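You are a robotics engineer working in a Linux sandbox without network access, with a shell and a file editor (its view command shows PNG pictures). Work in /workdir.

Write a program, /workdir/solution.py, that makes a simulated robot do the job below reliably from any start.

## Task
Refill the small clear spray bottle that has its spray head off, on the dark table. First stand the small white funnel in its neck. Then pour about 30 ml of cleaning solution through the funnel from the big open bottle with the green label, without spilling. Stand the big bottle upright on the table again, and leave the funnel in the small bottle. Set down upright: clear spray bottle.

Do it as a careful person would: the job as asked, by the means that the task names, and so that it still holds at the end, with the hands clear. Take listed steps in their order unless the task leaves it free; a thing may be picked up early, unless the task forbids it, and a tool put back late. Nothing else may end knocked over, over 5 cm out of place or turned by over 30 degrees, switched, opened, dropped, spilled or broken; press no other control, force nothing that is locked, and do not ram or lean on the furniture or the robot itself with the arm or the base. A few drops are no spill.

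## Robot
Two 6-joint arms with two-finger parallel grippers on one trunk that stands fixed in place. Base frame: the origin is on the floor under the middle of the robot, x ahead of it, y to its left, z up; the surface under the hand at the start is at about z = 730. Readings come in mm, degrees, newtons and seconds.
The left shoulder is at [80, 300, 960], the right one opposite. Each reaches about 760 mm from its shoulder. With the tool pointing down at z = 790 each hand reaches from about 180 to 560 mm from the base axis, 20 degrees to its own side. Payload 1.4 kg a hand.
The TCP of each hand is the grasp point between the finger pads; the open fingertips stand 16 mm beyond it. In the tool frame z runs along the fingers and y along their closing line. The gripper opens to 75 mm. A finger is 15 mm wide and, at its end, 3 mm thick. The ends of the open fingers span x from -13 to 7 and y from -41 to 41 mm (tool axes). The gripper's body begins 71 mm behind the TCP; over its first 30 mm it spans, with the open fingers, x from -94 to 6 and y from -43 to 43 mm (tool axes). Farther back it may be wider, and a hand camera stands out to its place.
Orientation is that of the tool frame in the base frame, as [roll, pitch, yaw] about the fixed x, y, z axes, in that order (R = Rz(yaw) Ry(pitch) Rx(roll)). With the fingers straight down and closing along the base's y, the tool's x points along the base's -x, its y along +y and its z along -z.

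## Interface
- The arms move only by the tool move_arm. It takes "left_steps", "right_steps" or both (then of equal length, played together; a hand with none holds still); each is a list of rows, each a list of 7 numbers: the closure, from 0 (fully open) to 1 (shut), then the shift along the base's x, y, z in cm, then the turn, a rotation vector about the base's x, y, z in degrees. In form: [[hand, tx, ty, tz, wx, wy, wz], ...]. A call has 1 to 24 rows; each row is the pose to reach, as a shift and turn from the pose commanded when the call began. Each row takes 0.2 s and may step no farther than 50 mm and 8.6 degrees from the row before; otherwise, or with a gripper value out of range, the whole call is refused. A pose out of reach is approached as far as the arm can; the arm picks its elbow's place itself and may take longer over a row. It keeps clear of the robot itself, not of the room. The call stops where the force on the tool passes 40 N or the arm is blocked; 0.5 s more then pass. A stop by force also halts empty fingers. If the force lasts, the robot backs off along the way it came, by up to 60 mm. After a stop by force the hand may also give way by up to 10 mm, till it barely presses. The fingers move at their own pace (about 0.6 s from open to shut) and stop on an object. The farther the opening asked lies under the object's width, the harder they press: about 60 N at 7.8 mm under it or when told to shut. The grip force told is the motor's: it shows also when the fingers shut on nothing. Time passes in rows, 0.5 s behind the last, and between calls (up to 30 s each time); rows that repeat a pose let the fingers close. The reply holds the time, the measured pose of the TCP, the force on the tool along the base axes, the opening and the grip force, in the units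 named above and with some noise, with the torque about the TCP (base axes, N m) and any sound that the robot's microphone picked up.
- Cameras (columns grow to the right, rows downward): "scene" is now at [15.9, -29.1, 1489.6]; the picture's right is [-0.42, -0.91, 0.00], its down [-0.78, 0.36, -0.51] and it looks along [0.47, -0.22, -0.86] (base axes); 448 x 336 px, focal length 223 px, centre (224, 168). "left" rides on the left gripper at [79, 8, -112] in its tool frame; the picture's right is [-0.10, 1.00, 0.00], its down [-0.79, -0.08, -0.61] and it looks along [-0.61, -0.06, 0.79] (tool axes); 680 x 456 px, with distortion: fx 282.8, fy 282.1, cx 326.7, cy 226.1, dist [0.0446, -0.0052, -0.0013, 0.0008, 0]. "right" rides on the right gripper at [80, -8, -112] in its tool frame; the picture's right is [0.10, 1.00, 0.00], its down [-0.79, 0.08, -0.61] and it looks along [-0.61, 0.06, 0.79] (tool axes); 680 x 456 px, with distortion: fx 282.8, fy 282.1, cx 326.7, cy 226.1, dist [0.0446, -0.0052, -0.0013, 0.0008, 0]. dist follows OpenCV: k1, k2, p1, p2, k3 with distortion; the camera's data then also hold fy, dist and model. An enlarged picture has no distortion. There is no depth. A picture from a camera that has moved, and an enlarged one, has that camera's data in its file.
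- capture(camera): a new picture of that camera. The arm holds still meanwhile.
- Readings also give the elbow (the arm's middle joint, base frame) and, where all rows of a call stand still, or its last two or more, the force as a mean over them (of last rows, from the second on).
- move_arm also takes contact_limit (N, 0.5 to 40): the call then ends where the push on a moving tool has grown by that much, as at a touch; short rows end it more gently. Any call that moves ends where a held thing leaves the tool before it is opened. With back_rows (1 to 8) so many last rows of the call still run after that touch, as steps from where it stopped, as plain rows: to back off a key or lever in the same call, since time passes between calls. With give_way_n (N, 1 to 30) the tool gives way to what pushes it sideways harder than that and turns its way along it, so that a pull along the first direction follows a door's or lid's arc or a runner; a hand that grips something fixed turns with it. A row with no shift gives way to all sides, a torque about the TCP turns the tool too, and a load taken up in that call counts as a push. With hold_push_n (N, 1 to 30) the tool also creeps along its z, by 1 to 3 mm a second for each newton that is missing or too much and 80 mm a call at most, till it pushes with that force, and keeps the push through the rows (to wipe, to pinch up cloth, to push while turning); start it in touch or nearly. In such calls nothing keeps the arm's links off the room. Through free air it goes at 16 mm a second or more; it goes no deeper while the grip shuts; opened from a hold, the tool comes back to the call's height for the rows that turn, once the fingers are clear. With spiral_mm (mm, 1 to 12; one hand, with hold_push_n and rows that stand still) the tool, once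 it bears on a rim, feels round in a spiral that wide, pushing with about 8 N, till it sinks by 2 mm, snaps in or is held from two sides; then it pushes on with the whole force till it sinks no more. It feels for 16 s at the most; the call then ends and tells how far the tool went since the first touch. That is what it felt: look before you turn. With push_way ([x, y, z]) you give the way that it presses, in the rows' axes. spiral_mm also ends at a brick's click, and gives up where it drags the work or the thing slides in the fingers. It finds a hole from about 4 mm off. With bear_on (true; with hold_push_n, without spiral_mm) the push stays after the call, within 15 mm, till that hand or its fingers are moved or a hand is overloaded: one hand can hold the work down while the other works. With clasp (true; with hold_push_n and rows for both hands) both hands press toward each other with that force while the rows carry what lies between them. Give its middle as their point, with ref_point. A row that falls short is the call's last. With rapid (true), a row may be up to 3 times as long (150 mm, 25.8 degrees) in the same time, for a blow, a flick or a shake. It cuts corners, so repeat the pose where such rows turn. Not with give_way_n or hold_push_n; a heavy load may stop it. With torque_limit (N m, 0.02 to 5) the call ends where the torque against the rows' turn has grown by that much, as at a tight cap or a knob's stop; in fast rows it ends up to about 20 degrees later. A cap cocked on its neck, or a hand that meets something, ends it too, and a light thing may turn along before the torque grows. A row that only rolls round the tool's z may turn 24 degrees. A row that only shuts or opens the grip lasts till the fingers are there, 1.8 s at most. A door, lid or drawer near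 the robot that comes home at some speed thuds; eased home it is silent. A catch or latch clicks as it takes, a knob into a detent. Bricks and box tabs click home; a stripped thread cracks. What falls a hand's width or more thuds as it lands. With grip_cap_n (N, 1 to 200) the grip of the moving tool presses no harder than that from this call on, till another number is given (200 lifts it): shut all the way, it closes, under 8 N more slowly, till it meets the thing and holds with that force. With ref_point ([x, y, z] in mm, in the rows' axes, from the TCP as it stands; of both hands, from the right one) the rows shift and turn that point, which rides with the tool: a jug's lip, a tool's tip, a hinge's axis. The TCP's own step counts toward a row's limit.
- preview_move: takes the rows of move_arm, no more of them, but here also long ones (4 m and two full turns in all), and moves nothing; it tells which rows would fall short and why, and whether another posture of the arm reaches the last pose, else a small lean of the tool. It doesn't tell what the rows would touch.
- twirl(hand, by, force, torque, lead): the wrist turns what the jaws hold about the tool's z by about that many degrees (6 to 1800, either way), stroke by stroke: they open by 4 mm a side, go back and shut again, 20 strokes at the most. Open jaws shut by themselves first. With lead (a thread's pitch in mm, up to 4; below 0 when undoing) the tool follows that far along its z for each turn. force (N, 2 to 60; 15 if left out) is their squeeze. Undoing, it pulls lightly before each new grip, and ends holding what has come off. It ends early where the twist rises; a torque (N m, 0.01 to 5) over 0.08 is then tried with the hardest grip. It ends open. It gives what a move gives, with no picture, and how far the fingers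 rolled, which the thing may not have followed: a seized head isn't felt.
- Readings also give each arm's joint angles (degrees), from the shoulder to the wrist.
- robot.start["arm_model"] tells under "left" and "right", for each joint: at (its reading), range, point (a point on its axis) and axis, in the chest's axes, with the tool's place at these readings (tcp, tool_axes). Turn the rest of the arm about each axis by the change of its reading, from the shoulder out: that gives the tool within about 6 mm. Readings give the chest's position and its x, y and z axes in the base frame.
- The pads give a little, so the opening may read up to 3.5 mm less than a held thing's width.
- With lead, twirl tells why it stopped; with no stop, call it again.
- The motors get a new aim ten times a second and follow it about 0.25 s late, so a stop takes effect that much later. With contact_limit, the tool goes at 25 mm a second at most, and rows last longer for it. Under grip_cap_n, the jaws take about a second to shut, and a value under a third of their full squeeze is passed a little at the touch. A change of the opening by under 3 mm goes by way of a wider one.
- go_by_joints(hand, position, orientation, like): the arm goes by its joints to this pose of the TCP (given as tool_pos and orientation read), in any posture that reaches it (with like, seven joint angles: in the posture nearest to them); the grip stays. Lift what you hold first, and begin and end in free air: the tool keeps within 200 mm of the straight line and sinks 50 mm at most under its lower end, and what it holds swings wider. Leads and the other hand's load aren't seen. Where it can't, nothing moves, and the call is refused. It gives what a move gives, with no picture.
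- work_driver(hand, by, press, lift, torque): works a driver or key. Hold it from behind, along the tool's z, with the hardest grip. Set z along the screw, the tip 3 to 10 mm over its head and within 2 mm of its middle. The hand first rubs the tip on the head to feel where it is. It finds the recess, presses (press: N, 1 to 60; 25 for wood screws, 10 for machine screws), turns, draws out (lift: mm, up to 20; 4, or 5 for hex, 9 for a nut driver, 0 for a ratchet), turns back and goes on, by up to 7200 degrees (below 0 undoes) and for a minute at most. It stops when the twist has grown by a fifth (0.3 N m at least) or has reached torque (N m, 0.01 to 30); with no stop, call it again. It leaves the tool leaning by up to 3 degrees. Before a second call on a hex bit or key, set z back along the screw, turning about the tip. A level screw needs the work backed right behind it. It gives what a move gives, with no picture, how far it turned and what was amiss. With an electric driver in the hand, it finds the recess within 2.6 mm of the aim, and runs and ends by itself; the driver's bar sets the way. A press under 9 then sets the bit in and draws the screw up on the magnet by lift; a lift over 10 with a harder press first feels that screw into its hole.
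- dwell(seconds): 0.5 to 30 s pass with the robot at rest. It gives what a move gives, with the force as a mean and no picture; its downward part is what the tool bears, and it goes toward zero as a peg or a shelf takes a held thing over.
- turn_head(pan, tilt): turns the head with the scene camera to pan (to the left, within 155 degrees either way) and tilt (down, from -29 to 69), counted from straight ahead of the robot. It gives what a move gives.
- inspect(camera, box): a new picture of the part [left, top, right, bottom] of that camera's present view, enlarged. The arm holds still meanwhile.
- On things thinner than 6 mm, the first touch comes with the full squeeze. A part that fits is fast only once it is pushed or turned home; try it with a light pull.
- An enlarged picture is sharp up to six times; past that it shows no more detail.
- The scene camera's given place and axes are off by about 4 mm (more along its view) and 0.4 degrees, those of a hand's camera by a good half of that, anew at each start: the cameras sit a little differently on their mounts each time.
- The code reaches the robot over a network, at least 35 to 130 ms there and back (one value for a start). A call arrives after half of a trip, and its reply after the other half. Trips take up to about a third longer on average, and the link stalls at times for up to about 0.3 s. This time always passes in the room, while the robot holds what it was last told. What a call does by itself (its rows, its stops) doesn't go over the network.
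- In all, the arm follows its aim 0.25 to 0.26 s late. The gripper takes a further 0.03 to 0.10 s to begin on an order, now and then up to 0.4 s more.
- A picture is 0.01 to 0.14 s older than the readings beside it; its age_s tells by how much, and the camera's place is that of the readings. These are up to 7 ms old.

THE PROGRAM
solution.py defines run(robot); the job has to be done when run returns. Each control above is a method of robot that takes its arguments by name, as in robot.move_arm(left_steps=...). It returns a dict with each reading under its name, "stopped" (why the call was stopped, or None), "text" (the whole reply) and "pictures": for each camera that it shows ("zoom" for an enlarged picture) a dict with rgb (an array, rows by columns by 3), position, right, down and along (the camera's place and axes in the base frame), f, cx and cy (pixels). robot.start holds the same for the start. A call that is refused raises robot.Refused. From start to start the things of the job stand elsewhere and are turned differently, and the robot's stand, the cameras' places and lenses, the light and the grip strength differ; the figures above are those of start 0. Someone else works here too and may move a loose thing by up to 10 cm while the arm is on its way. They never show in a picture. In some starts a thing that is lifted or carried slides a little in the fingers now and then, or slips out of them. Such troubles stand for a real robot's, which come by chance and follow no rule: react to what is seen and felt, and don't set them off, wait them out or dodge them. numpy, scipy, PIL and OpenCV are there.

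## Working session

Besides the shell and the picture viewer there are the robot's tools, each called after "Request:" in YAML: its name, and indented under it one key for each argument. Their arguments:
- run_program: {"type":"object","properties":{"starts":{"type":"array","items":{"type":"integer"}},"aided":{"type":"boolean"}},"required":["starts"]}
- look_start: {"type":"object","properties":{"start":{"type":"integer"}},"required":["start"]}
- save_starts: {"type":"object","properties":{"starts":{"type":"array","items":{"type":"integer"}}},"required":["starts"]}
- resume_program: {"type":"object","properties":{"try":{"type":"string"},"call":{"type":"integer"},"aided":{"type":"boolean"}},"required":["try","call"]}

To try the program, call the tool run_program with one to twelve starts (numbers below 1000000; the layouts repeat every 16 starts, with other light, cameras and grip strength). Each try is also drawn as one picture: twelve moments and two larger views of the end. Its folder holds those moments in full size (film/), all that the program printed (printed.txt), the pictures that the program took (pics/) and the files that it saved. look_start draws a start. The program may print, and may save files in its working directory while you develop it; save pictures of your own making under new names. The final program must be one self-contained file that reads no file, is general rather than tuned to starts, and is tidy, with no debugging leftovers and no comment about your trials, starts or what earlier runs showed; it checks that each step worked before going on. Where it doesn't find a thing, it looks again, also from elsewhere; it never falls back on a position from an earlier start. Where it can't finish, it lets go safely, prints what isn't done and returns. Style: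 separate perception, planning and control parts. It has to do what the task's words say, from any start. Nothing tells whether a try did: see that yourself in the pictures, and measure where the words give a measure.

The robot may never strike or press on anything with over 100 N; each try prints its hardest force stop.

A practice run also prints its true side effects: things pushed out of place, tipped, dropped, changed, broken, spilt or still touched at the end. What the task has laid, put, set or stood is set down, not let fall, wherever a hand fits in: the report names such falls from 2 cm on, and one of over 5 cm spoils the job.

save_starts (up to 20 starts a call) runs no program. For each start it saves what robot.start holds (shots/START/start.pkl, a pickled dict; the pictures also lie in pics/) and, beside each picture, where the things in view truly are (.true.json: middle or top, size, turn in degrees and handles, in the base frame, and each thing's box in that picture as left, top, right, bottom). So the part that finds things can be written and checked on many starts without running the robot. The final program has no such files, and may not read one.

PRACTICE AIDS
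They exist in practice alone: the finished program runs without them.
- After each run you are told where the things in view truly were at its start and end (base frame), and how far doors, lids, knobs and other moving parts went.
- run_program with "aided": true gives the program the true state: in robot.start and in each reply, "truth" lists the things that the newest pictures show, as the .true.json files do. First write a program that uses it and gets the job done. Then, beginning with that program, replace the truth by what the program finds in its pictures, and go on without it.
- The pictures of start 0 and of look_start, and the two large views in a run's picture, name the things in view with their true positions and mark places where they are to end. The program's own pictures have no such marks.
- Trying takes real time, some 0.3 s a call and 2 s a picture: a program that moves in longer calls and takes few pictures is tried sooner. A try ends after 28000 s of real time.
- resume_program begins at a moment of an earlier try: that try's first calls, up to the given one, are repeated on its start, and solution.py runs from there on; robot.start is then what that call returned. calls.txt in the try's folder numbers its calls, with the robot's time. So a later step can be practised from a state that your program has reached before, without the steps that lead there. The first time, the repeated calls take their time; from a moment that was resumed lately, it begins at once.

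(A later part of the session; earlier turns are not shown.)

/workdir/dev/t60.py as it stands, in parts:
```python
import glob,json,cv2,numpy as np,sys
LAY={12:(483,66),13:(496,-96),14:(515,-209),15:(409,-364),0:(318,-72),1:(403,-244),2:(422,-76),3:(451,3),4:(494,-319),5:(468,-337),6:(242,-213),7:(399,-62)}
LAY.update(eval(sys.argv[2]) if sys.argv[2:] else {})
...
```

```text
truly, at the start (base frame, mm): small white funnel middle [263.0, 68.0, 760.0], turned 57.0 degrees; white-topped spray bottle middle [399.0, -62.0, 777.0], turned 127.0 degrees; solution bottle middle [675.0, -236.0, 808.0], turned -28.0 degrees; dark table top [650.0, 242.0, 730.0], turned 180.0 degrees; pink spray button middle [464.0, -231.0, 837.0], slid to -0.0 (shut 0.0, open 5.0); pink spray head middle [464.0, -231.0, 805.0], turned -140.0 degrees; purple spray button middle [521.0, -223.0, 837.0], slid to -0.0 (shut 0.0, open 5.0); purple spray head middle [521.0, -223.0, 805.0], turned -30.0 degrees; pink-topped spray bottle middle [464.0, -231.0, 776.0], turned -140.0 degrees; white spray button middle [365.0, -319.0, 740.0], slid to -0.0 (shut 0.0, open 5.0); white spray head middle [396.0, -312.0, 740.0], turned -77.0 degrees; dip tube of the pink head middle [467.0, -229.0, 756.0], turned to -0.1 degrees (shut -32.0, open 32.0); dip tube of the white head middle [445.0, -300.0, 744.0], turned to -0.3 degrees (shut -32.0, open 32.0); purple-topped spray bottle middle [521.0, -223.0, 776.0], turned -30.0 degrees; dip tube of the purple head middle [517.0, -225.0, 756.0], turned to -0.1 degrees (shut -32.0, open 32.0); blue spray button middle [520.0, 600.0, 837.0], slid to -0.0 (shut 0.0, open 5.0)
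truly, at the end (base frame, mm): small white funnel middle [399.0, -62.0, 828.0], turned 11.0 degrees; white-topped spray bottle middle [399.0, -62.0, 777.0], turned 127.0 degrees; solution bottle middle [675.0, -236.0, 808.0], turned -26.0 degrees; dark table top [650.0, 242.0, 730.0], turned 180.0 degrees; pink spray button middle [464.0, -231.0, 837.0], slid to -0.0 (shut 0.0, open 5.0); pink spray head middle [464.0, -231.0, 805.0], turned -140.0 degrees; white spray button middle [365.0, -319.0, 740.0], slid to -0.0 (shut 0.0, open 5.0); white spray head middle [396.0, -312.0, 740.0], turned -77.0 degrees; purple spray button middle [521.0, -223.0, 837.0], slid to -0.0 (shut 0.0, open 5.0); pink-topped spray bottle middle [464.0, -231.0, 776.0], turned -140.0 degrees; purple spray head middle [521.0, -223.0, 805.0], turned -30.0 degrees; dip tube of the white head middle [445.0, -300.0, 744.0], turned to -0.3 degrees (shut -32.0, open 32.0); dip tube of the pink head middle [467.0, -229.0, 756.0], turned to -0.1 degrees (shut -32.0, open 32.0); purple-topped spray bottle middle [521.0, -223.0, 776.0], turned -30.0 degrees; dip tube of the purple head middle [517.0, -225.0, 756.0], turned to -0.1 degrees (shut -32.0, open 32.0)
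truly, parts that move: pink spray button slides from 0 (shut) to 5 (open) mm: -0 at the start, -0 to -0 on the way, -0 at the end; purple spray button slides from 0 (shut) to 5 (open) mm: -0 at the start, -0 to -0 on the way, -0 at the end; white spray button slides from 0 (shut) to 5 (open) mm: -0 at the start, -0 to -0 on the way, -0 at the end; dip tube of the pink head turns from -32 (shut) to 32 (open) degrees: -0.1 at the start, -0.1 to -0.1 on the way, -0.1 at the end; dip tube of the white head turns from -32 (shut) to 32 (open) degrees: -0.3 at the start, -0.3 to -0.3 on the way, -0.3 at the end; dip tube of the purple head turns from -32 (shut) to 32 (open) degrees: -0.1 at the start, -0.1 to -0.1 on the way, -0.1 at the end; blue spray button slides from 0 (shut) to 5 (open) mm: -0 at the start, -0 to -0 on the way, -0 at the end; flip lid of the solution bottle turns from 0 (shut) to 150 (open) degrees: -0 at the start, -0 to -0 on the way, -0 at the end
Done: the funnel stands in the spray bottle, which holds about 35 ml.

start 248: the program ran to its end; ended at 221 s after 201 calls; force stops 0; side effects: none; picture: runs/057_start248/film.png
truly, at the start (base frame, mm): small white funnel middle [262.0, 12.0, 760.0], turned 65.0 degrees; white-topped spray bottle middle [416.0, -78.0, 777.0], turned 13.0 degrees; solution bottle middle [683.0, -223.0, 808.0], turned 38.0 degrees; dark table top [600.0, 292.0, 730.0], turned 180.0 degrees; white spray button middle [427.0, -220.0, 741.0], slid to -0.0 (shut 0.0, open 5.0); pink spray button middle [533.0, -146.0, 837.0], slid to -0.0 (shut 0.0, open 5.0); white spray head middle [458.0, -214.0, 740.0], turned 102.0 degrees; pink spray head middle [533.0, -146.0, 805.0], turned -140.0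 degrees; pink-topped spray bottle middle [533.0, -146.0, 776.0], turned -140.0 degrees; purple spray button middle [589.0, -137.0, 837.0], slid to -0.0 (shut 0.0, open 5.0); dip tube of the white head middle [507.0, -200.0, 736.0], turned to 0.2 degrees (shut -32.0, open 32.0); dip tube of the pink head middle [536.0, -144.0, 756.0], turned to -0.1 degrees (shut -32.0, open 32.0); purple spray head middle [589.0, -137.0, 805.0], turned -30.0 degrees; blue spray button middle [470.0, 650.0, 837.0], slid to -0.0 (shut 0.0, open 5.0); blue spray head middle [470.0, 650.0, 805.0], turned 0.0 degrees; purple-topped spray bottle middle [589.0, -137.0, 776.0], turned -30.0 degrees
truly, at the end (base frame, mm): small white funnel middle [416.0, -78.0, 828.0], turned 13.0 degrees; white-topped spray bottle middle [416.0, -78.0, 777.0], turned 13.0 degrees; solution bottle middle [688.0, -226.0, 808.0], turned 50.0 degrees; dark table top [600.0, 292.0, 730.0], turned 180.0 degrees; white spray button middle [427.0, -220.0, 741.0], slid to -0.0 (shut 0.0, open 5.0); white spray head middle [458.0, -214.0, 740.0], turned 102.0 degrees; pink spray button middle [533.0, -146.0, 837.0], slid to -0.0 (shut 0.0, open 5.0); pink spray head middle [533.0, -146.0, 805.0], turned -140.0 degrees
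truly, parts that move: white spray button slides from 0 (shut) to 5 (open) mm: -0 at the start, -0 to -0 on the way, -0 at the end; pink spray button slides from 0 (shut) to 5 (open) mm: -0 at the start, -0 to -0 on the way, -0 at the end; purple spray button slides from 0 (shut) to 5 (open) mm: -0 at the start, -0 to -0 on the way, -0 at the end; dip tube of the white head turns from -32 (shut) to 32 (open) degrees: 0.2 at the start, 0.2 to 0.2 on the way, 0.2 at the end; dip tube of the pink head turns from -32 (shut) to 32 (open) degrees: -0.1 at the start, -0.1 to -0.1 on the way, -0.1 at the end; blue spray button slides from 0 (shut) to 5 (open) mm: -0 at the start, -0 to -0 on the way, -0 at the end; dip tube of the purple head turns from -32 (shut) to 32 (open) degrees: -0.1 at the start, -0.1 to -0.1 on the way, -0.1 at the end; flip lid of the solution bottle turns from 0 (shut) to 150 (open) degrees: -0 at the start, -0 to -0 on the way, -0 at the end
Done: the funnel stands in the spray bottle, which holds about 29 ml.

start 249: the program ran to its end; ended at 295 s after 251 calls; force stops 0; side effects: none; picture: runs/057_start249/film.png
truly, at the start (base frame, mm): small white funnel middle [203.0, -4.0, 760.0], turned 0.0 degrees; white-topped spray bottle middle [481.0, -194.0, 777.0], turned 99.0 degrees; solution bottle middle [693.0, -333.0, 808.0], turned 118.0 degrees; dark table top [600.0, 192.0, 730.0], turned 180.0 degrees; pink spray button middle [449.0, -281.0, 837.0], slid to -0.0 (shut 0.0, open 5.0); pink spray head middle [449.0, -281.0, 805.0], turned -140.0 degrees; purple spray button middle [506.0, -273.0, 837.0], slid to -0.0 (shut 0.0, open 5.0); white spray button middle [316.0, -287.0, 740.0], slid to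 -0.0 (shut 0.0, open 5.0); white spray head middle [344.0, -273.0, 740.0], turned 116.0 degrees; purple spray head middle [506.0, -273.0, 805.0], turned -30.0 degrees; pink-topped spray bottle middle [449.0, -281.0, 776.0], turned -140.0 degrees; dip tube of the white head middle [390.0, -251.0, 736.0], turned to 0.1 degrees (shut -32.0, open 32.0); dip tube of the pink head middle [452.0, -279.0, 756.0], turned to -0.1 degrees (shut -32.0, open 32.0); purple-topped spray bottle middle [506.0, -273.0, 776.0], turned -30.0 degrees; dip tube of the purple head middle [502.0, -275.0, 756.0], turned to -0.1 degrees (shut -32.0, open 32.0); blue spray button middle [470.0, 550.0, 837.0], slid to -0.0 (shut 0.0, open 5.0)
truly, at the end (base frame, mm): small white funnel middle [481.0, -194.0, 828.0], turned -142.0 degrees; white-topped spray bottle middle [481.0, -194.0, 777.0], turned 99.0 degrees; solution bottle middle [692.0, -334.0, 808.0], turned 108.0 degrees; dark table top [600.0, 192.0, 730.0], turned 180.0 degrees; pink spray button middle [449.0, -281.0, 837.0], slid to -0.0 (shut 0.0, open 5.0); pink spray head middle [449.0, -281.0, 805.0], turned -140.0 degrees; white spray button middle [316.0, -287.0, 740.0], slid to -0.0 (shut 0.0, open 5.0); white spray head middle [344.0, -273.0, 740.0], turned 116.0 degrees; purple spray button middle [506.0, -273.0, 837.0], slid to -0.0 (shut 0.0, open 5.0); dip tube of the white head middle [390.0, -251.0, 736.0], turned to 0.1 degrees (shut -32.0, open 32.0); purple spray head middle [506.0, -273.0, 805.0], turned -30.0 degrees; pink-topped spray bottle middle [449.0, -281.0, 776.0], turned -140.0 degrees; dip tube of the pink head middle [452.0, -279.0, 756.0], turned to -0.1 degrees (shut -32.0, open 32.0); purple-topped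 spray bottle middle [506.0, -273.0, 776.0], turned -30.0 degrees; dip tube of the purple head middle [502.0, -275.0, 756.0], turned to -0.1 degrees (shut -32.0, open 32.0); blue spray button middle [470.0, 550.0, 837.0], slid to -0.0 (shut 0.0, open 5.0)
truly, parts that move: pink spray button slides from 0 (shut) to 5 (open) mm: -0 at the start, -0 to -0 on the way, -0 at the end; purple spray button slides from 0 (shut) to 5 (open) mm: -0 at the start, -0 to -0 on the way, -0 at the end; white spray button slides from 0 (shut) to 5 (open) mm: -0 at the start, -0 to -0 on the way, -0 at the end; dip tube of the white head turns from -32 (shut) to 32 (open) degrees: 0.1 at the start, 0.1 to 0.1 on the way, 0.1 at the end; dip tube of the pink head turns from -32 (shut) to 32 (open) degrees: -0.1 at the start, -0.1 to -0.1 on the way, -0.1 at the end; dip tube of the purple head turns from -32 (shut) to 32 (open) degrees: -0.1 at the start, -0.1 to -0.1 on the way, -0.1 at the end; blue spray button slides from 0 (shut) to 5 (open) mm: -0 at the start, -0 to -0 on the way, -0 at the end; flip lid of the solution bottle turns from 0 (shut) to 150 (open) degrees: -0 at the start, -0 to -0 on the way, -0 at the end
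Done: the funnel stands in the spray bottle, which holds about 28 ml.

start 250: the program ran to its end; ended at 215 s after 200 calls; force stops 0; side effects: none; picture: runs/057_start250/film.png
truly, at the start (base frame, mm): small white funnel middle [529.0, -3.0, 760.0], turned -111.0 degrees; white-topped spray bottle middle [537.0, -253.0, 777.0], turned -132.0 degrees; solution bottle middle [701.0, -279.0, 808.0], turned -96.0 degrees; dark table top [600.0, 292.0, 730.0], turned 180.0 degrees; white spray button middle [504.0, -234.0, 740.0], slid to -0.0 (shut 0.0, open 5.0); white spray head middle [533.0, -222.0, 740.0], turned -68.0 degrees; pink spray button middle [617.0, -181.0, 837.0], slid to -0.0 (shut 0.0, open 5.0); pink spray head middle [617.0, -181.0, 805.0], turned -140.0 degrees; dip tube of the white head middle [581.0, -206.0, 737.0], turned to 0.3 degrees (shut -32.0, open 32.0); pink-topped spray bottle middle [617.0, -181.0, 776.0], turned -140.0 degrees; blue spray button middle [470.0, 650.0, 837.0], slid to -0.0 (shut 0.0, open 5.0); dip tube of the pink head middle [620.0, -180.0, 756.0], turned to -0.1 degrees (shut -32.0, open 32.0); purple spray button middle [674.0, -173.0, 837.0], slid to -0.0 (shut 0.0, open 5.0); blue spray head middle [470.0, 650.0, 805.0], turned 0.0 degrees; purple spray head middle [674.0, -173.0, 805.0], turned -30.0 degrees
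truly, at the end (base frame, mm): small white funnel middle [537.0, -253.0, 828.0], turned -135.0 degrees; white-topped spray bottle middle [537.0, -253.0, 777.0], turned -132.0 degrees; solution bottle middle [702.0, -280.0, 808.0], turned -76.0 degrees; dark table top [600.0, 292.0, 730.0], turned 180.0 degrees
truly, parts that move: white spray button slides from 0 (shut) to 5 (open) mm: -0 at the start, -0 to -0 on the way, -0 at the end; pink spray button slides from 0 (shut) to 5 (open) mm: -0 at the start, -0 to -0 on the way, -0 at the end; dip tube of the white head turns from -32 (shut) to 32 (open) degrees: 0.3 at the start, 0.3 to 0.3 on the way, 0.3 at the end; blue spray button slides from 0 (shut) to 5 (open) mm: -0 at the start, -0 to -0 on the way, -0 at the end; dip tube of the pink head turns from -32 (shut) to 32 (open) degrees: -0.1 at the start, -0.1 to -0.1 on the way, -0.1 at the end; purple spray button slides from 0 (shut) to 5 (open) mm: -0 at the start, -0 to -0 on the way, -0 at the end; dip tube of the purple head turns from -32 (shut) to 32 (open) degrees: -0.1 at the start, -0.1 to -0.1 on the way, -0.1 at the end; flip lid of the solution bottle turns from 0 (shut) to 150 (open) degrees: -0 at the start, -0 to -0 on the way, -0 at the end
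Done: the funnel stands in the spray bottle, which holds about 33 ml.

start 251: the program ran to its end; ended at 265 s after 252 calls; force stops 0; side effects: none; picture: runs/057_start251/film.png
truly, at the start (base frame, mm): small white funnel middle [588.0, 36.0, 760.0], turned -113.0 degrees; white-topped spray bottle middle [564.0, -82.0, 777.0], turned -1.0 degrees; solution bottle middle [753.0, -231.0, 808.0], turned 94.0 degrees; dark table top [600.0, 242.0, 730.0], turned 180.0 degrees; blue spray button middle [470.0, 600.0, 837.0], slid to -0.0 (shut 0.0, open 5.0); blue spray head middle [470.0, 600.0, 805.0], turned 0.0 degrees; white spray button middle [522.0, -310.0, 740.0], slid to -0.0 (shut 0.0, open 5.0); pink spray button middle [625.0, -231.0, 837.0], slid to -0.0 (shut 0.0, open 5.0); white spray head middle [552.0, -302.0, 740.0], turned 104.0 degrees; pink spray head middle [625.0, -231.0, 805.0], turned -140.0 degrees; blue-topped spray bottle middle [470.0, 600.0, 776.0], turned 0.0 degrees; pink-topped spray bottle middle [625.0, -231.0, 776.0], turned -140.0 degrees
truly, at the end (base frame, mm): small white funnel middle [565.0, -82.0, 828.0], turned -77.0 degrees; white-topped spray bottle middle [565.0, -82.0, 777.0], turned -1.0 degrees; solution bottle middle [743.0, -234.0, 808.0], turned 99.0 degrees; dark table top [600.0, 242.0, 730.0], turned 180.0 degrees
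truly, parts that move: blue spray button slides from 0 (shut) to 5 (open) mm: -0 at the start, -0 to -0 on the way, -0 at the end; white spray button slides from 0 (shut) to 5 (open) mm: -0 at the start, -0 to -0 on the way, -0 at the end; pink spray button slides from 0 (shut) to 5 (open) mm: -0 at the start, -0 to -0 on the way, -0 at the end; flip lid of the solution bottle turns from 0 (shut) to 150 (open) degrees: -0 at the start, -0 to -0 on the way, -0 at the end; purple spray button slides from 0 (shut) to 5 (open) mm: -0 at the start, -0 to -0 on the way, -0 at the end; dip tube of the pink head turns from -32 (shut) to 32 (open) degrees: -0.1 at the start, -0.1 to -0.1 on the way, -0.1 at the end; dip tube of the purple head turns from -32 (shut) to 32 (open) degrees: -0.1 at the start, -0.1 to -0.1 on the way, -0.1 at the end; dip tube of the white head turns from -32 (shut) to 32 (open) degrees: -0.1 at the start, -0.1 to -0.1 on the way, -0.1 at the end
Trouble: the funnel won't go into the neck.
Done: the funnel stands in the spray bottle, which holds about 31 ml.

start 252: the program ran to its end; ended at 211 s after 212 calls; force stops 0; side effects: none; picture: runs/057_start252/film.png
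truly, at the start (base frame, mm): small white funnel middle [358.0, 188.0, 760.0], turned 158.0 degrees; white-topped spray bottle middle [483.0, 66.0, 777.0], turned -79.0 degrees; solution bottle middle [528.0, 299.0, 808.0], turned -23.0 degrees; dark table top [253.0, 595.0, 730.0], turned -135.0 degrees; pink spray button middle [473.0, 146.0, 837.0], slid to -0.0 (shut 0.0, open 5.0); purple spray button middle [508.0, 192.0, 837.0], slid to -0.0 (shut 0.0, open 5.0); pink spray head middle [473.0, 146.0, 805.0], turned -95.0 degrees; purple spray head middle [508.0, 192.0, 805.0], turned 15.0 degrees; white spray button middle [383.0, 48.0, 740.0], slid to -0.0 (shut 0.0, open 5.0); white spray head middle [393.0, 78.0, 740.0], turned 161.0 degrees; pink-topped spray bottle middle [473.0, 146.0, 776.0], turned -95.0 degrees; dip tube of the white head middle [410.0, 126.0, 736.0], turned to 0.1 degrees (shut -32.0, open 32.0); purple-topped spray bottle middle [508.0, 192.0, 776.0], turned 15.0 degrees; dip tube of the pink head middle [474.0, 150.0, 756.0], turned to -0.1 degrees (shut -32.0, open 32.0); dip tube of the purple head middle [506.0, 189.0, 756.0], turned to -0.1 degrees (shut -32.0, open 32.0)
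truly, at the end (base frame, mm): small white funnel middle [483.0, 66.0, 828.0], turned -154.0 degrees; white-topped spray bottle middle [483.0, 66.0, 777.0], turned -79.0 degrees; solution bottle middle [533.0, 296.0, 808.0], turned -24.0 degrees; dark table top [253.0, 595.0, 730.0], turned -135.0 degrees; pink spray button middle [473.0, 146.0, 837.0], slid to -0.0 (shut 0.0, open 5.0); purple spray button middle [508.0, 192.0, 837.0], slid to -0.0 (shut 0.0, open 5.0); pink spray head middle [473.0, 146.0, 805.0], turned -95.0 degrees; purple spray head middle [508.0, 192.0, 805.0], turned 15.0 degrees; pink-topped spray bottle middle [473.0, 146.0, 776.0], turned -95.0 degrees; dip tube of the white head middle [410.0, 126.0, 736.0], turned to 0.1 degrees (shut -32.0, open 32.0); purple-topped spray bottle middle [508.0, 192.0, 776.0], turned 15.0 degrees; dip tube of the pink head middle [474.0, 150.0, 756.0], turned to -0.1 degrees (shut -32.0, open 32.0)
truly, parts that move: pink spray button slides from 0 (shut) to 5 (open) mm: -0 at the start, -0 to -0 on the way, -0 at the end; purple spray button slides from 0 (shut) to 5 (open) mm: -0 at the start, -0 to -0 on the way, -0 at the end; white spray button slides from 0 (shut) to 5 (open) mm: -0 at the start, -0 to -0 on the way, -0 at the end; dip tube of the white head turns from -32 (shut) to 32 (open) degrees: 0.1 at the start, 0.1 to 0.1 on the way, 0.1 at the end; dip tube of the pink head turns from -32 (shut) to 32 (open) degrees: -0.1 at the start, -0.1 to -0.1 on the way, -0.1 at the end; dip tube of the purple head turns from -32 (shut) to 32 (open) degrees: -0.1 at the start, -0.1 to -0.1 on the way, -0.1 at the end; flip lid of the solution bottle turns from 0 (shut) to 150 (open) degrees: -0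 at the start, -0 to -0 on the way, -0 at the end
Trouble: the funnel isn't where it was.
Done: the funnel stands in the spray bottle, which holds about 27 ml.

start 253: the program ran to its end; ended at 205 s after 183 calls; force stops 0; side effects: none; picture: runs/057_start253/film.png
truly, at the start (base frame, mm): small white funnel middle [364.0, -25.0, 760.0], turned 17.0 degrees; white-topped spray bottle middle [496.0, -96.0, 777.0], turned -83.0 degrees; solution bottle middle [704.0, -269.0, 808.0], turned 170.0 degrees; dark table top [650.0, 292.0, 730.0], turned 180.0 degrees; pink spray button middle [462.0, -181.0, 837.0], slid to -0.0 (shut 0.0, open 5.0); pink spray head middle [462.0, -181.0, 805.0], turned -140.0 degrees; white spray button middle [360.0, -258.0, 740.0], slid to -0.0 (shut 0.0, open 5.0); purple spray button middle [519.0, -173.0, 837.0], slid to -0.0 (shut 0.0, open 5.0); white spray head middle [391.0, -250.0, 740.0], turned 104.0 degrees; pink-topped spray bottle middle [462.0, -181.0, 776.0], turned -140.0 degrees; purple spray head middle [519.0, -173.0, 805.0], turned -30.0 degrees; dip tube of the pink head middle [465.0, -179.0, 756.0], turned to -0.1 degrees (shut -32.0, open 32.0); dip tube of the white head middle [440.0, -234.0, 741.0], turned to -0.1 degrees (shut -32.0, open 32.0); purple-topped spray bottle middle [519.0, -173.0, 776.0], turned -30.0 degrees; dip tube of the purple head middle [515.0, -175.0, 756.0], turned to -0.1 degrees (shut -32.0, open 32.0)
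truly, at the end (base frame, mm): small white funnel middle [496.0, -96.0, 828.0], turned 6.0 degrees; white-topped spray bottle middle [496.0, -96.0, 777.0], turned -83.0 degrees; solution bottle middle [702.0, -268.0, 808.0], turned 171.0 degrees; dark table top [650.0, 292.0, 730.0], turned 180.0 degrees; pink spray button middle [462.0, -181.0, 837.0], slid to -0.0 (shut 0.0, open 5.0); pink spray head middle [462.0, -181.0, 805.0], turned -140.0 degrees; white spray button middle [360.0, -258.0, 740.0], slid to -0.0 (shut 0.0, open 5.0); white spray head middle [391.0, -250.0, 740.0], turned 104.0 degrees; purple spray button middle [519.0, -173.0, 837.0], slid to -0.0 (shut 0.0, open 5.0); dip tube of the white head middle [440.0, -234.0, 741.0], turned to -0.1 degrees (shut -32.0, open 32.0); pink-topped spray bottle middle [462.0, -181.0, 776.0], turned -140.0 degrees; purple spray head middle [519.0, -173.0, 805.0], turned -30.0 degrees; dip tube of the pink head middle [465.0, -179.0, 756.0], turned to -0.1 degrees (shut -32.0, open 32.0)
truly, parts that move: pink spray button slides from 0 (shut) to 5 (open) mm: -0 at the start, -0 to -0 on the way, -0 at the end; white spray button slides from 0 (shut) to 5 (open) mm: -0 at the start, -0 to -0 on the way, -0 at the end; purple spray button slides from 0 (shut) to 5 (open) mm: -0 at the start, -0 to -0 on the way, -0 at the end; dip tube of the pink head turns from -32 (shut) to 32 (open) degrees: -0.1 at the start, -0.1 to -0.1 on the way, -0.1 at the end; dip tube of the white head turns from -32 (shut) to 32 (open) degrees: -0.1 at the start, -0.1 to -0.1 on the way, -0.1 at the end; dip tube of the purple head turns from -32 (shut) to 32 (open) degrees: -0.1 at the start, -0.1 to -0.1 on the way, -0.1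 at the end; flip lid of the solution bottle turns from 0 (shut) to 150 (open) degrees: -0 at the start, -0 to -0 on the way, -0 at the end
Done: the funnel stands in the spray bottle, which holds about 33 ml.

start 254: the program ran to its end; ended at 180 s after 172 calls; force stops 0; side effects: none; picture: runs/057_start254/film.png
truly, at the start (base frame, mm): small white funnel middle [480.0, -115.0, 760.0], turned 177.0 degrees; white-topped spray bottle middle [515.0, -209.0, 777.0], turned -49.0 degrees; solution bottle middle [737.0, -209.0, 808.0], turned -90.0 degrees; dark table top [600.0, 242.0, 730.0], turned -180.0 degrees; pink spray button middle [534.0, -318.0, 837.0], slid to -0.0 (shut 0.0, open 5.0); pink spray head middle [534.0, -318.0, 805.0], turned -140.0 degrees; white spray button middle [422.0, -333.0, 741.0], slid to -0.0 (shut 0.0, open 5.0); white spray head middle [453.0, -327.0, 740.0], turned 99.0 degrees; purple spray button middle [589.0, -309.0, 837.0], slid to -0.0 (shut 0.0, open 5.0); pink-topped spray bottle middle [534.0, -318.0, 776.0], turned -140.0 degrees; dip tube of the white head middle [502.0, -314.0, 738.0], turned to -0.0 degrees (shut -32.0, open 32.0); purple spray head middle [589.0, -309.0, 805.0], turned -30.0 degrees; dip tube of the pink head middle [537.0, -316.0, 756.0], turned to -0.0 degrees (shut -32.0, open 32.0); purple-topped spray bottle middle [589.0, -309.0, 776.0], turned -30.0 degrees; blue spray button middle [470.0, 600.0, 837.0], slid to -0.0 (shut 0.0, open 5.0); dip tube of the purple head middle [585.0, -310.0, 756.0], turned to -0.1 degrees (shut -32.0, open 32.0)
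truly, at the end (base frame, mm): small white funnel middle [515.0, -209.0, 828.0], turned 178.0 degrees; white-topped spray bottle middle [515.0, -209.0, 777.0], turned -49.0 degrees; solution bottle middle [739.0, -209.0, 808.0], turned -91.0 degrees; dark table top [600.0, 242.0, 730.0], turned -180.0 degrees; pink spray button middle [534.0, -318.0, 837.0], slid to -0.0 (shut 0.0, open 5.0); white spray button middle [422.0, -333.0, 741.0], slid to -0.0 (shut 0.0, open 5.0); pink spray head middle [534.0, -318.0, 805.0], turned -140.0 degrees; white spray head middle [453.0, -327.0, 740.0], turned 99.0 degrees; purple spray button middle [589.0, -309.0, 837.0], slid to -0.0 (shut 0.0, open 5.0)
truly, parts that move: pink spray button slides from 0 (shut) to 5 (open) mm: -0 at the start, -0 to -0 on the way, -0 at the end; white spray button slides from 0 (shut) to 5 (open) mm: -0 at the start, -0 to -0 on the way, -0 at the end; purple spray button slides from 0 (shut) to 5 (open) mm: -0 at the start, -0 to -0 on the way, -0 at the end; dip tube of the white head turns from -32 (shut) to 32 (open) degrees: -0 at the start, -0 to -0 on the way, -0 at the end; dip tube of the pink head turns from -32 (shut) to 32 (open) degrees: -0 at the start, -0 to -0 on the way, -0 at the end; blue spray button slides from 0 (shut) to 5 (open) mm: -0 at the start, -0 to -0 on the way, -0 at the end; dip tube of the purple head turns from -32 (shut) to 32 (open) degrees: -0.1 at the start, -0.1 to -0.1 on the way, -0.1 at the end; flip lid of the solution bottle turns from 0 (shut) to 150 (open) degrees: -0 at the start, -0 to -0 on the way, -0 at the end
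Done: the funnel stands in the spray bottle, which holds about 27 ml.

start 255: the program ran to its end; ended at 192 s after 180 calls; force stops 0; side effects: none; picture: runs/057_start255/film.png
truly, at the start (base frame, mm): small white funnel middle [373.0, -209.0, 760.0], turned 146.0 degrees; white-topped spray bottle middle [409.0, -364.0, 777.0], turned 30.0 degrees; solution bottle middle [740.0, -258.0, 808.0], turned 37.0 degrees; dark table top [650.0, 192.0, 730.0], turned -180.0 degrees; dip tube of the white head middle [313.0, -395.0, 737.0], turned to 0.3 degrees (shut -32.0, open 32.0); white spray head middle [352.0, -362.0, 740.0], turned 132.0 degrees; white spray button middle [375.0, -341.0, 740.0], slid to -0.0 (shut 0.0, open 5.0); pink spray button middle [583.0, -333.0, 837.0], slid to -0.0 (shut 0.0, open 5.0); pink spray head middle [583.0, -333.0, 805.0], turned -140.0 degrees; blue spray button middle [520.0, 550.0, 837.0], slid to -0.0 (shut 0.0, open 5.0); blue spray head middle [520.0, 550.0, 805.0], turned 0.0 degrees; pink-topped spray bottle middle [583.0, -333.0, 776.0], turned -140.0 degrees; purple spray button middle [639.0, -324.0, 837.0], slid to -0.0 (shut 0.0, open 5.0); dip tube of the pink head middle [586.0, -331.0, 756.0], turned to -0.1 degrees (shut -32.0, open 32.0); purple spray head middle [639.0, -324.0, 805.0], turned -30.0 degrees; blue-topped spray bottle middle [520.0, 550.0, 776.0], turned 0.0 degrees
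truly, at the end (base frame, mm): small white funnel middle [409.0, -364.0, 828.0], turned 125.0 degrees; white-topped spray bottle middle [409.0, -364.0, 777.0], turned 30.0 degrees; solution bottle middle [725.0, -258.0, 808.0], turned 43.0 degrees; dark table top [650.0, 192.0, 730.0], turned -180.0 degrees; dip tube of the white head middle [313.0, -395.0, 737.0], turned to 0.3 degrees (shut -32.0, open 32.0); white spray head middle [352.0, -362.0, 740.0], turned 132.0 degrees; white spray button middle [375.0, -341.0, 740.0], slid to -0.0 (shut 0.0, open 5.0); pink spray button middle [583.0, -333.0, 837.0], slid to -0.0 (shut 0.0, open 5.0)
truly, parts that move: dip tube of the white head turns from -32 (shut) to 32 (open) degrees: 0.3 at the start, 0.3 to 0.3 on the way, 0.3 at the end; white spray button slides from 0 (shut) to 5 (open) mm: -0 at the start, -0 to -0 on the way, -0 at the end; pink spray button slides from 0 (shut) to 5 (open) mm: -0 at the start, -0 to -0 on the way, -0 at the end; blue spray button slides from 0 (shut) to 5 (open) mm: -0 at the start, -0 to -0 on the way, -0 at the end; purple spray button slides from 0 (shut) to 5 (open) mm: -0 at the start, -0 to -0 on the way, -0 at the end; dip tube of the pink head turns from -32 (shut) to 32 (open) degrees: -0.1 at the start, -0.1 to -0.1 on the way, -0.1 at the end; dip tube of the purple head turns from -32 (shut) to 32 (open) degrees: -0.1 at the start, -0.1 to -0.1 on the way, -0.1 at the end; flip lid of the solution bottle turns from 0 (shut) to 150 (open) degrees: -0 at the start, -0 to -0 on the way, -0 at the end
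Done: the funnel stands in the spray bottle, which holds about 31 ml.
```

```bash
cd /workdir; sed -i 's/^LAY={12:/LAY={8:(416,-78),9:(481,-194),10:(537,-253),11:(564,-82),12:/' dev/t60.py; python3 dev/t60.py 57
```

```text
(no output)
```

View /tmp/a.png

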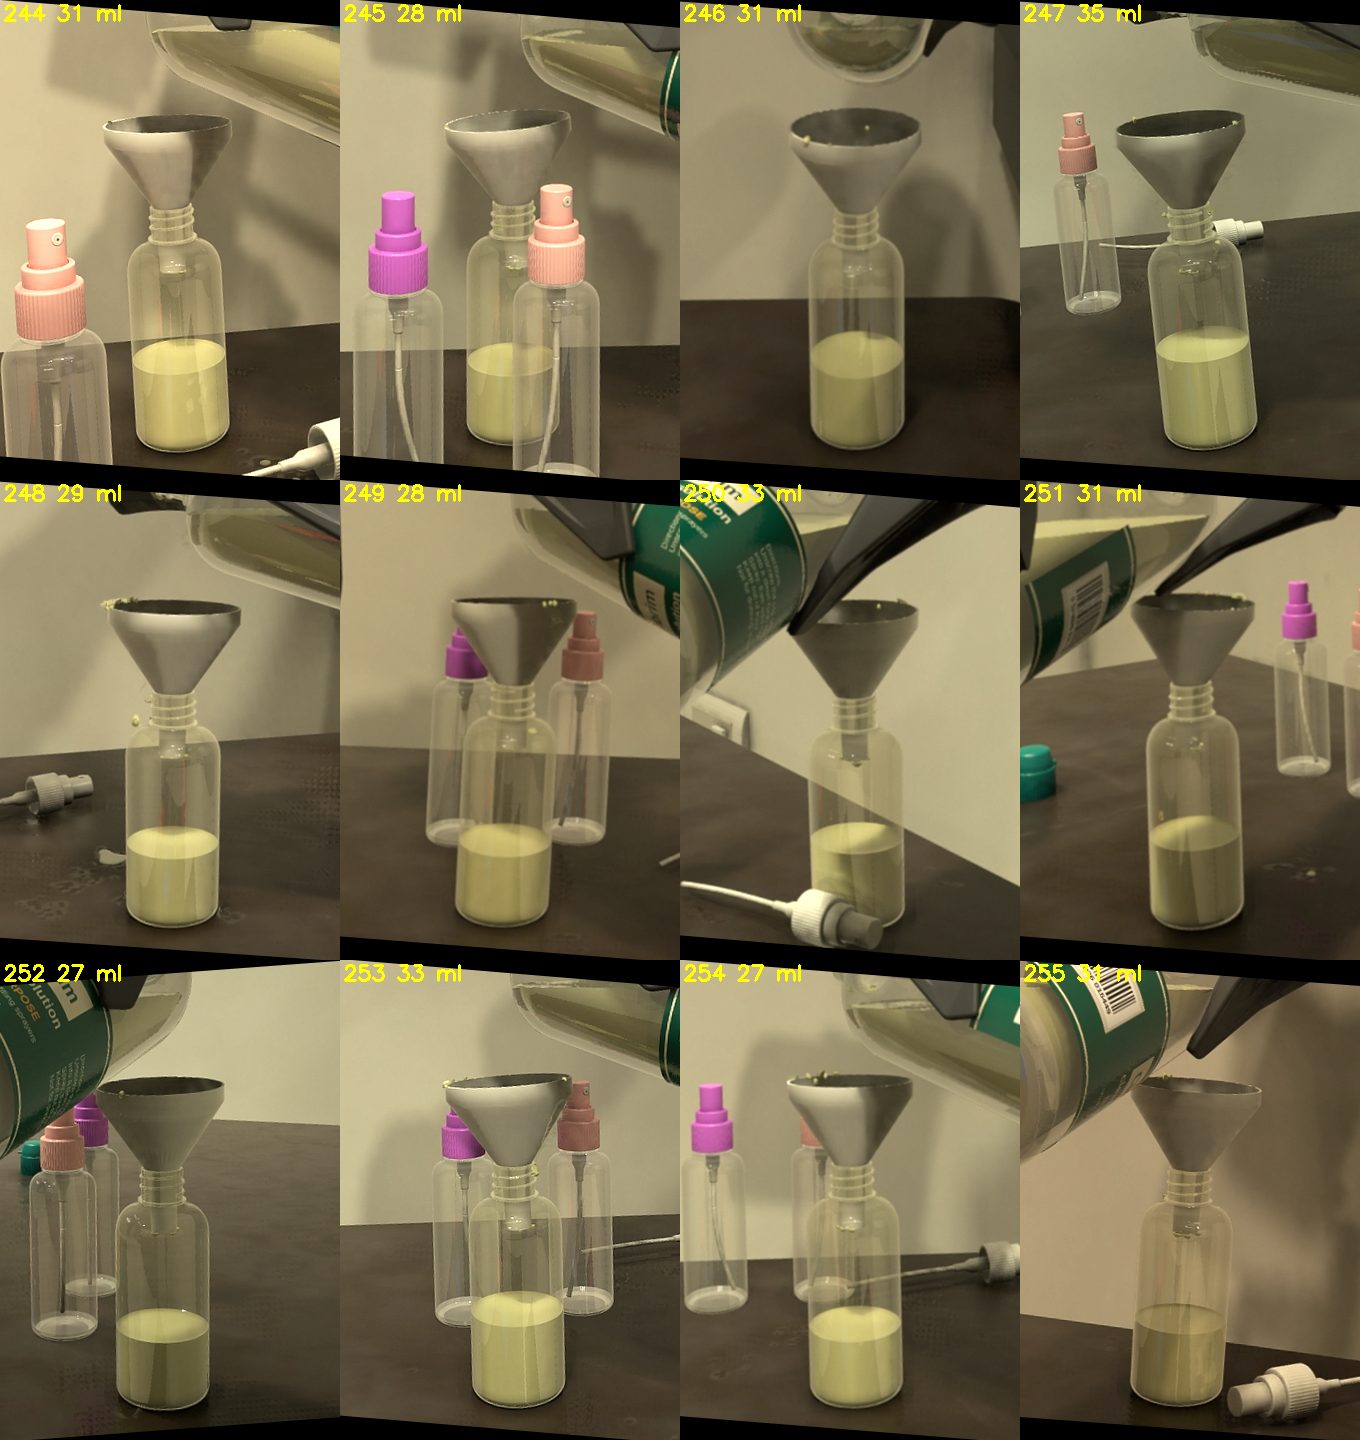

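View /tmp/b.png

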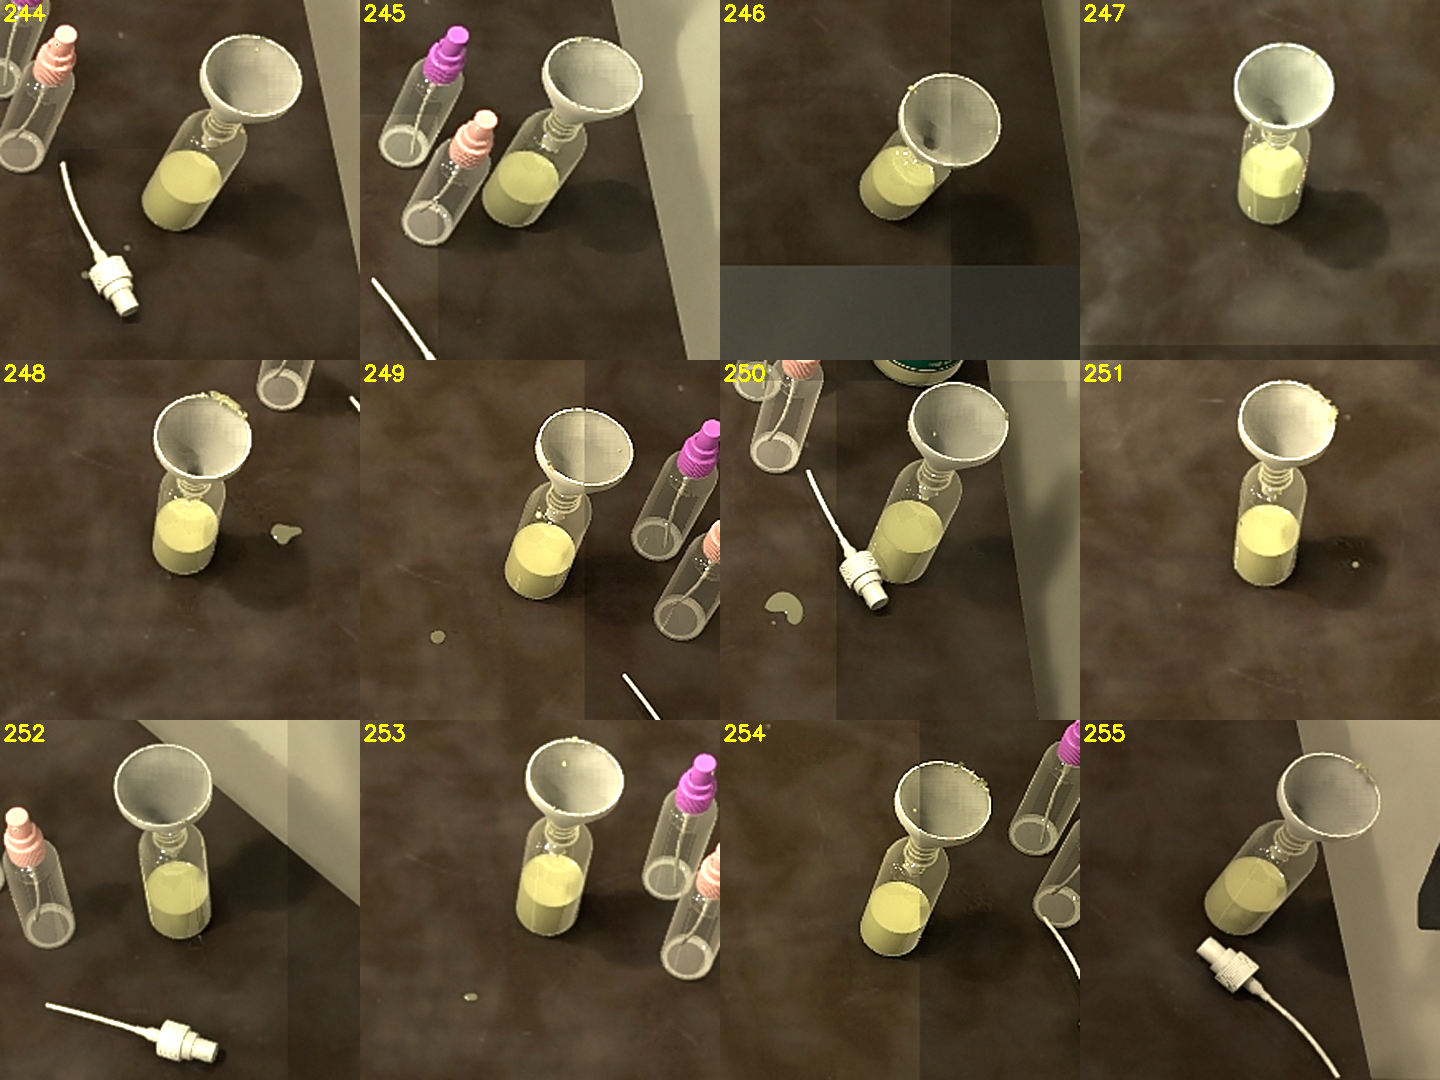

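```bash
cd /workdir; cmp solution.py runs/057_start255/solution.py && cmp solution.py runs/056_start232/solution.py && echo "same file as tried"; grep -nE "\bopen\(|pickle|truth|imwrite|np\.(load|save)|dbg|TODO|sleep|import os|/workdir" solution.py; grep -nE "#.*(run [0-9]|start [0-9]|trial|earlier)" solution.py; grep -n "print(" solution.py; grep -n "^# [A-Z]" solution.py | head; python3 -m pyflakes solution.py 2>&1 | head -3; cat runs/05[67]_start*/printed.txt | sed 's/about [0-9]* ml/N/' | sort | uniq -c
```

```text
same file as tried
1851:            print(f"The {hand.load.shape.name} has slipped out of the fingers.")
2107:                print(f"Trouble: {trouble}.")
2117:        print(f"Done: the funnel stands in the spray bottle, which holds about {job.poured:.0f} ml.")
2120:        print(f"Not done: {'; '.join(job.undone()) or 'the end could not be checked'}.")
117:# Perception
729:# Planning
740:# A finger from its tip to its root: z, lowest x and thickness in the tool frame.
1362:# Control
1379:# How far each joint's command has to lead before friction lets the joint move,
1673:# The job
python3.13: No module named pyflakes
     24 Done: the funnel stands in the spray bottle, which holds N.
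      1 Trouble: no hand can bring the funnel to the spray bottle.
      6 Trouble: the funnel isn't where it was.
      1 Trouble: the funnel won't go into the neck.
      1 Trouble: the solution bottle has slid in the fingers.
      1 Trouble: the spray bottle with the funnel isn't where it was.
```

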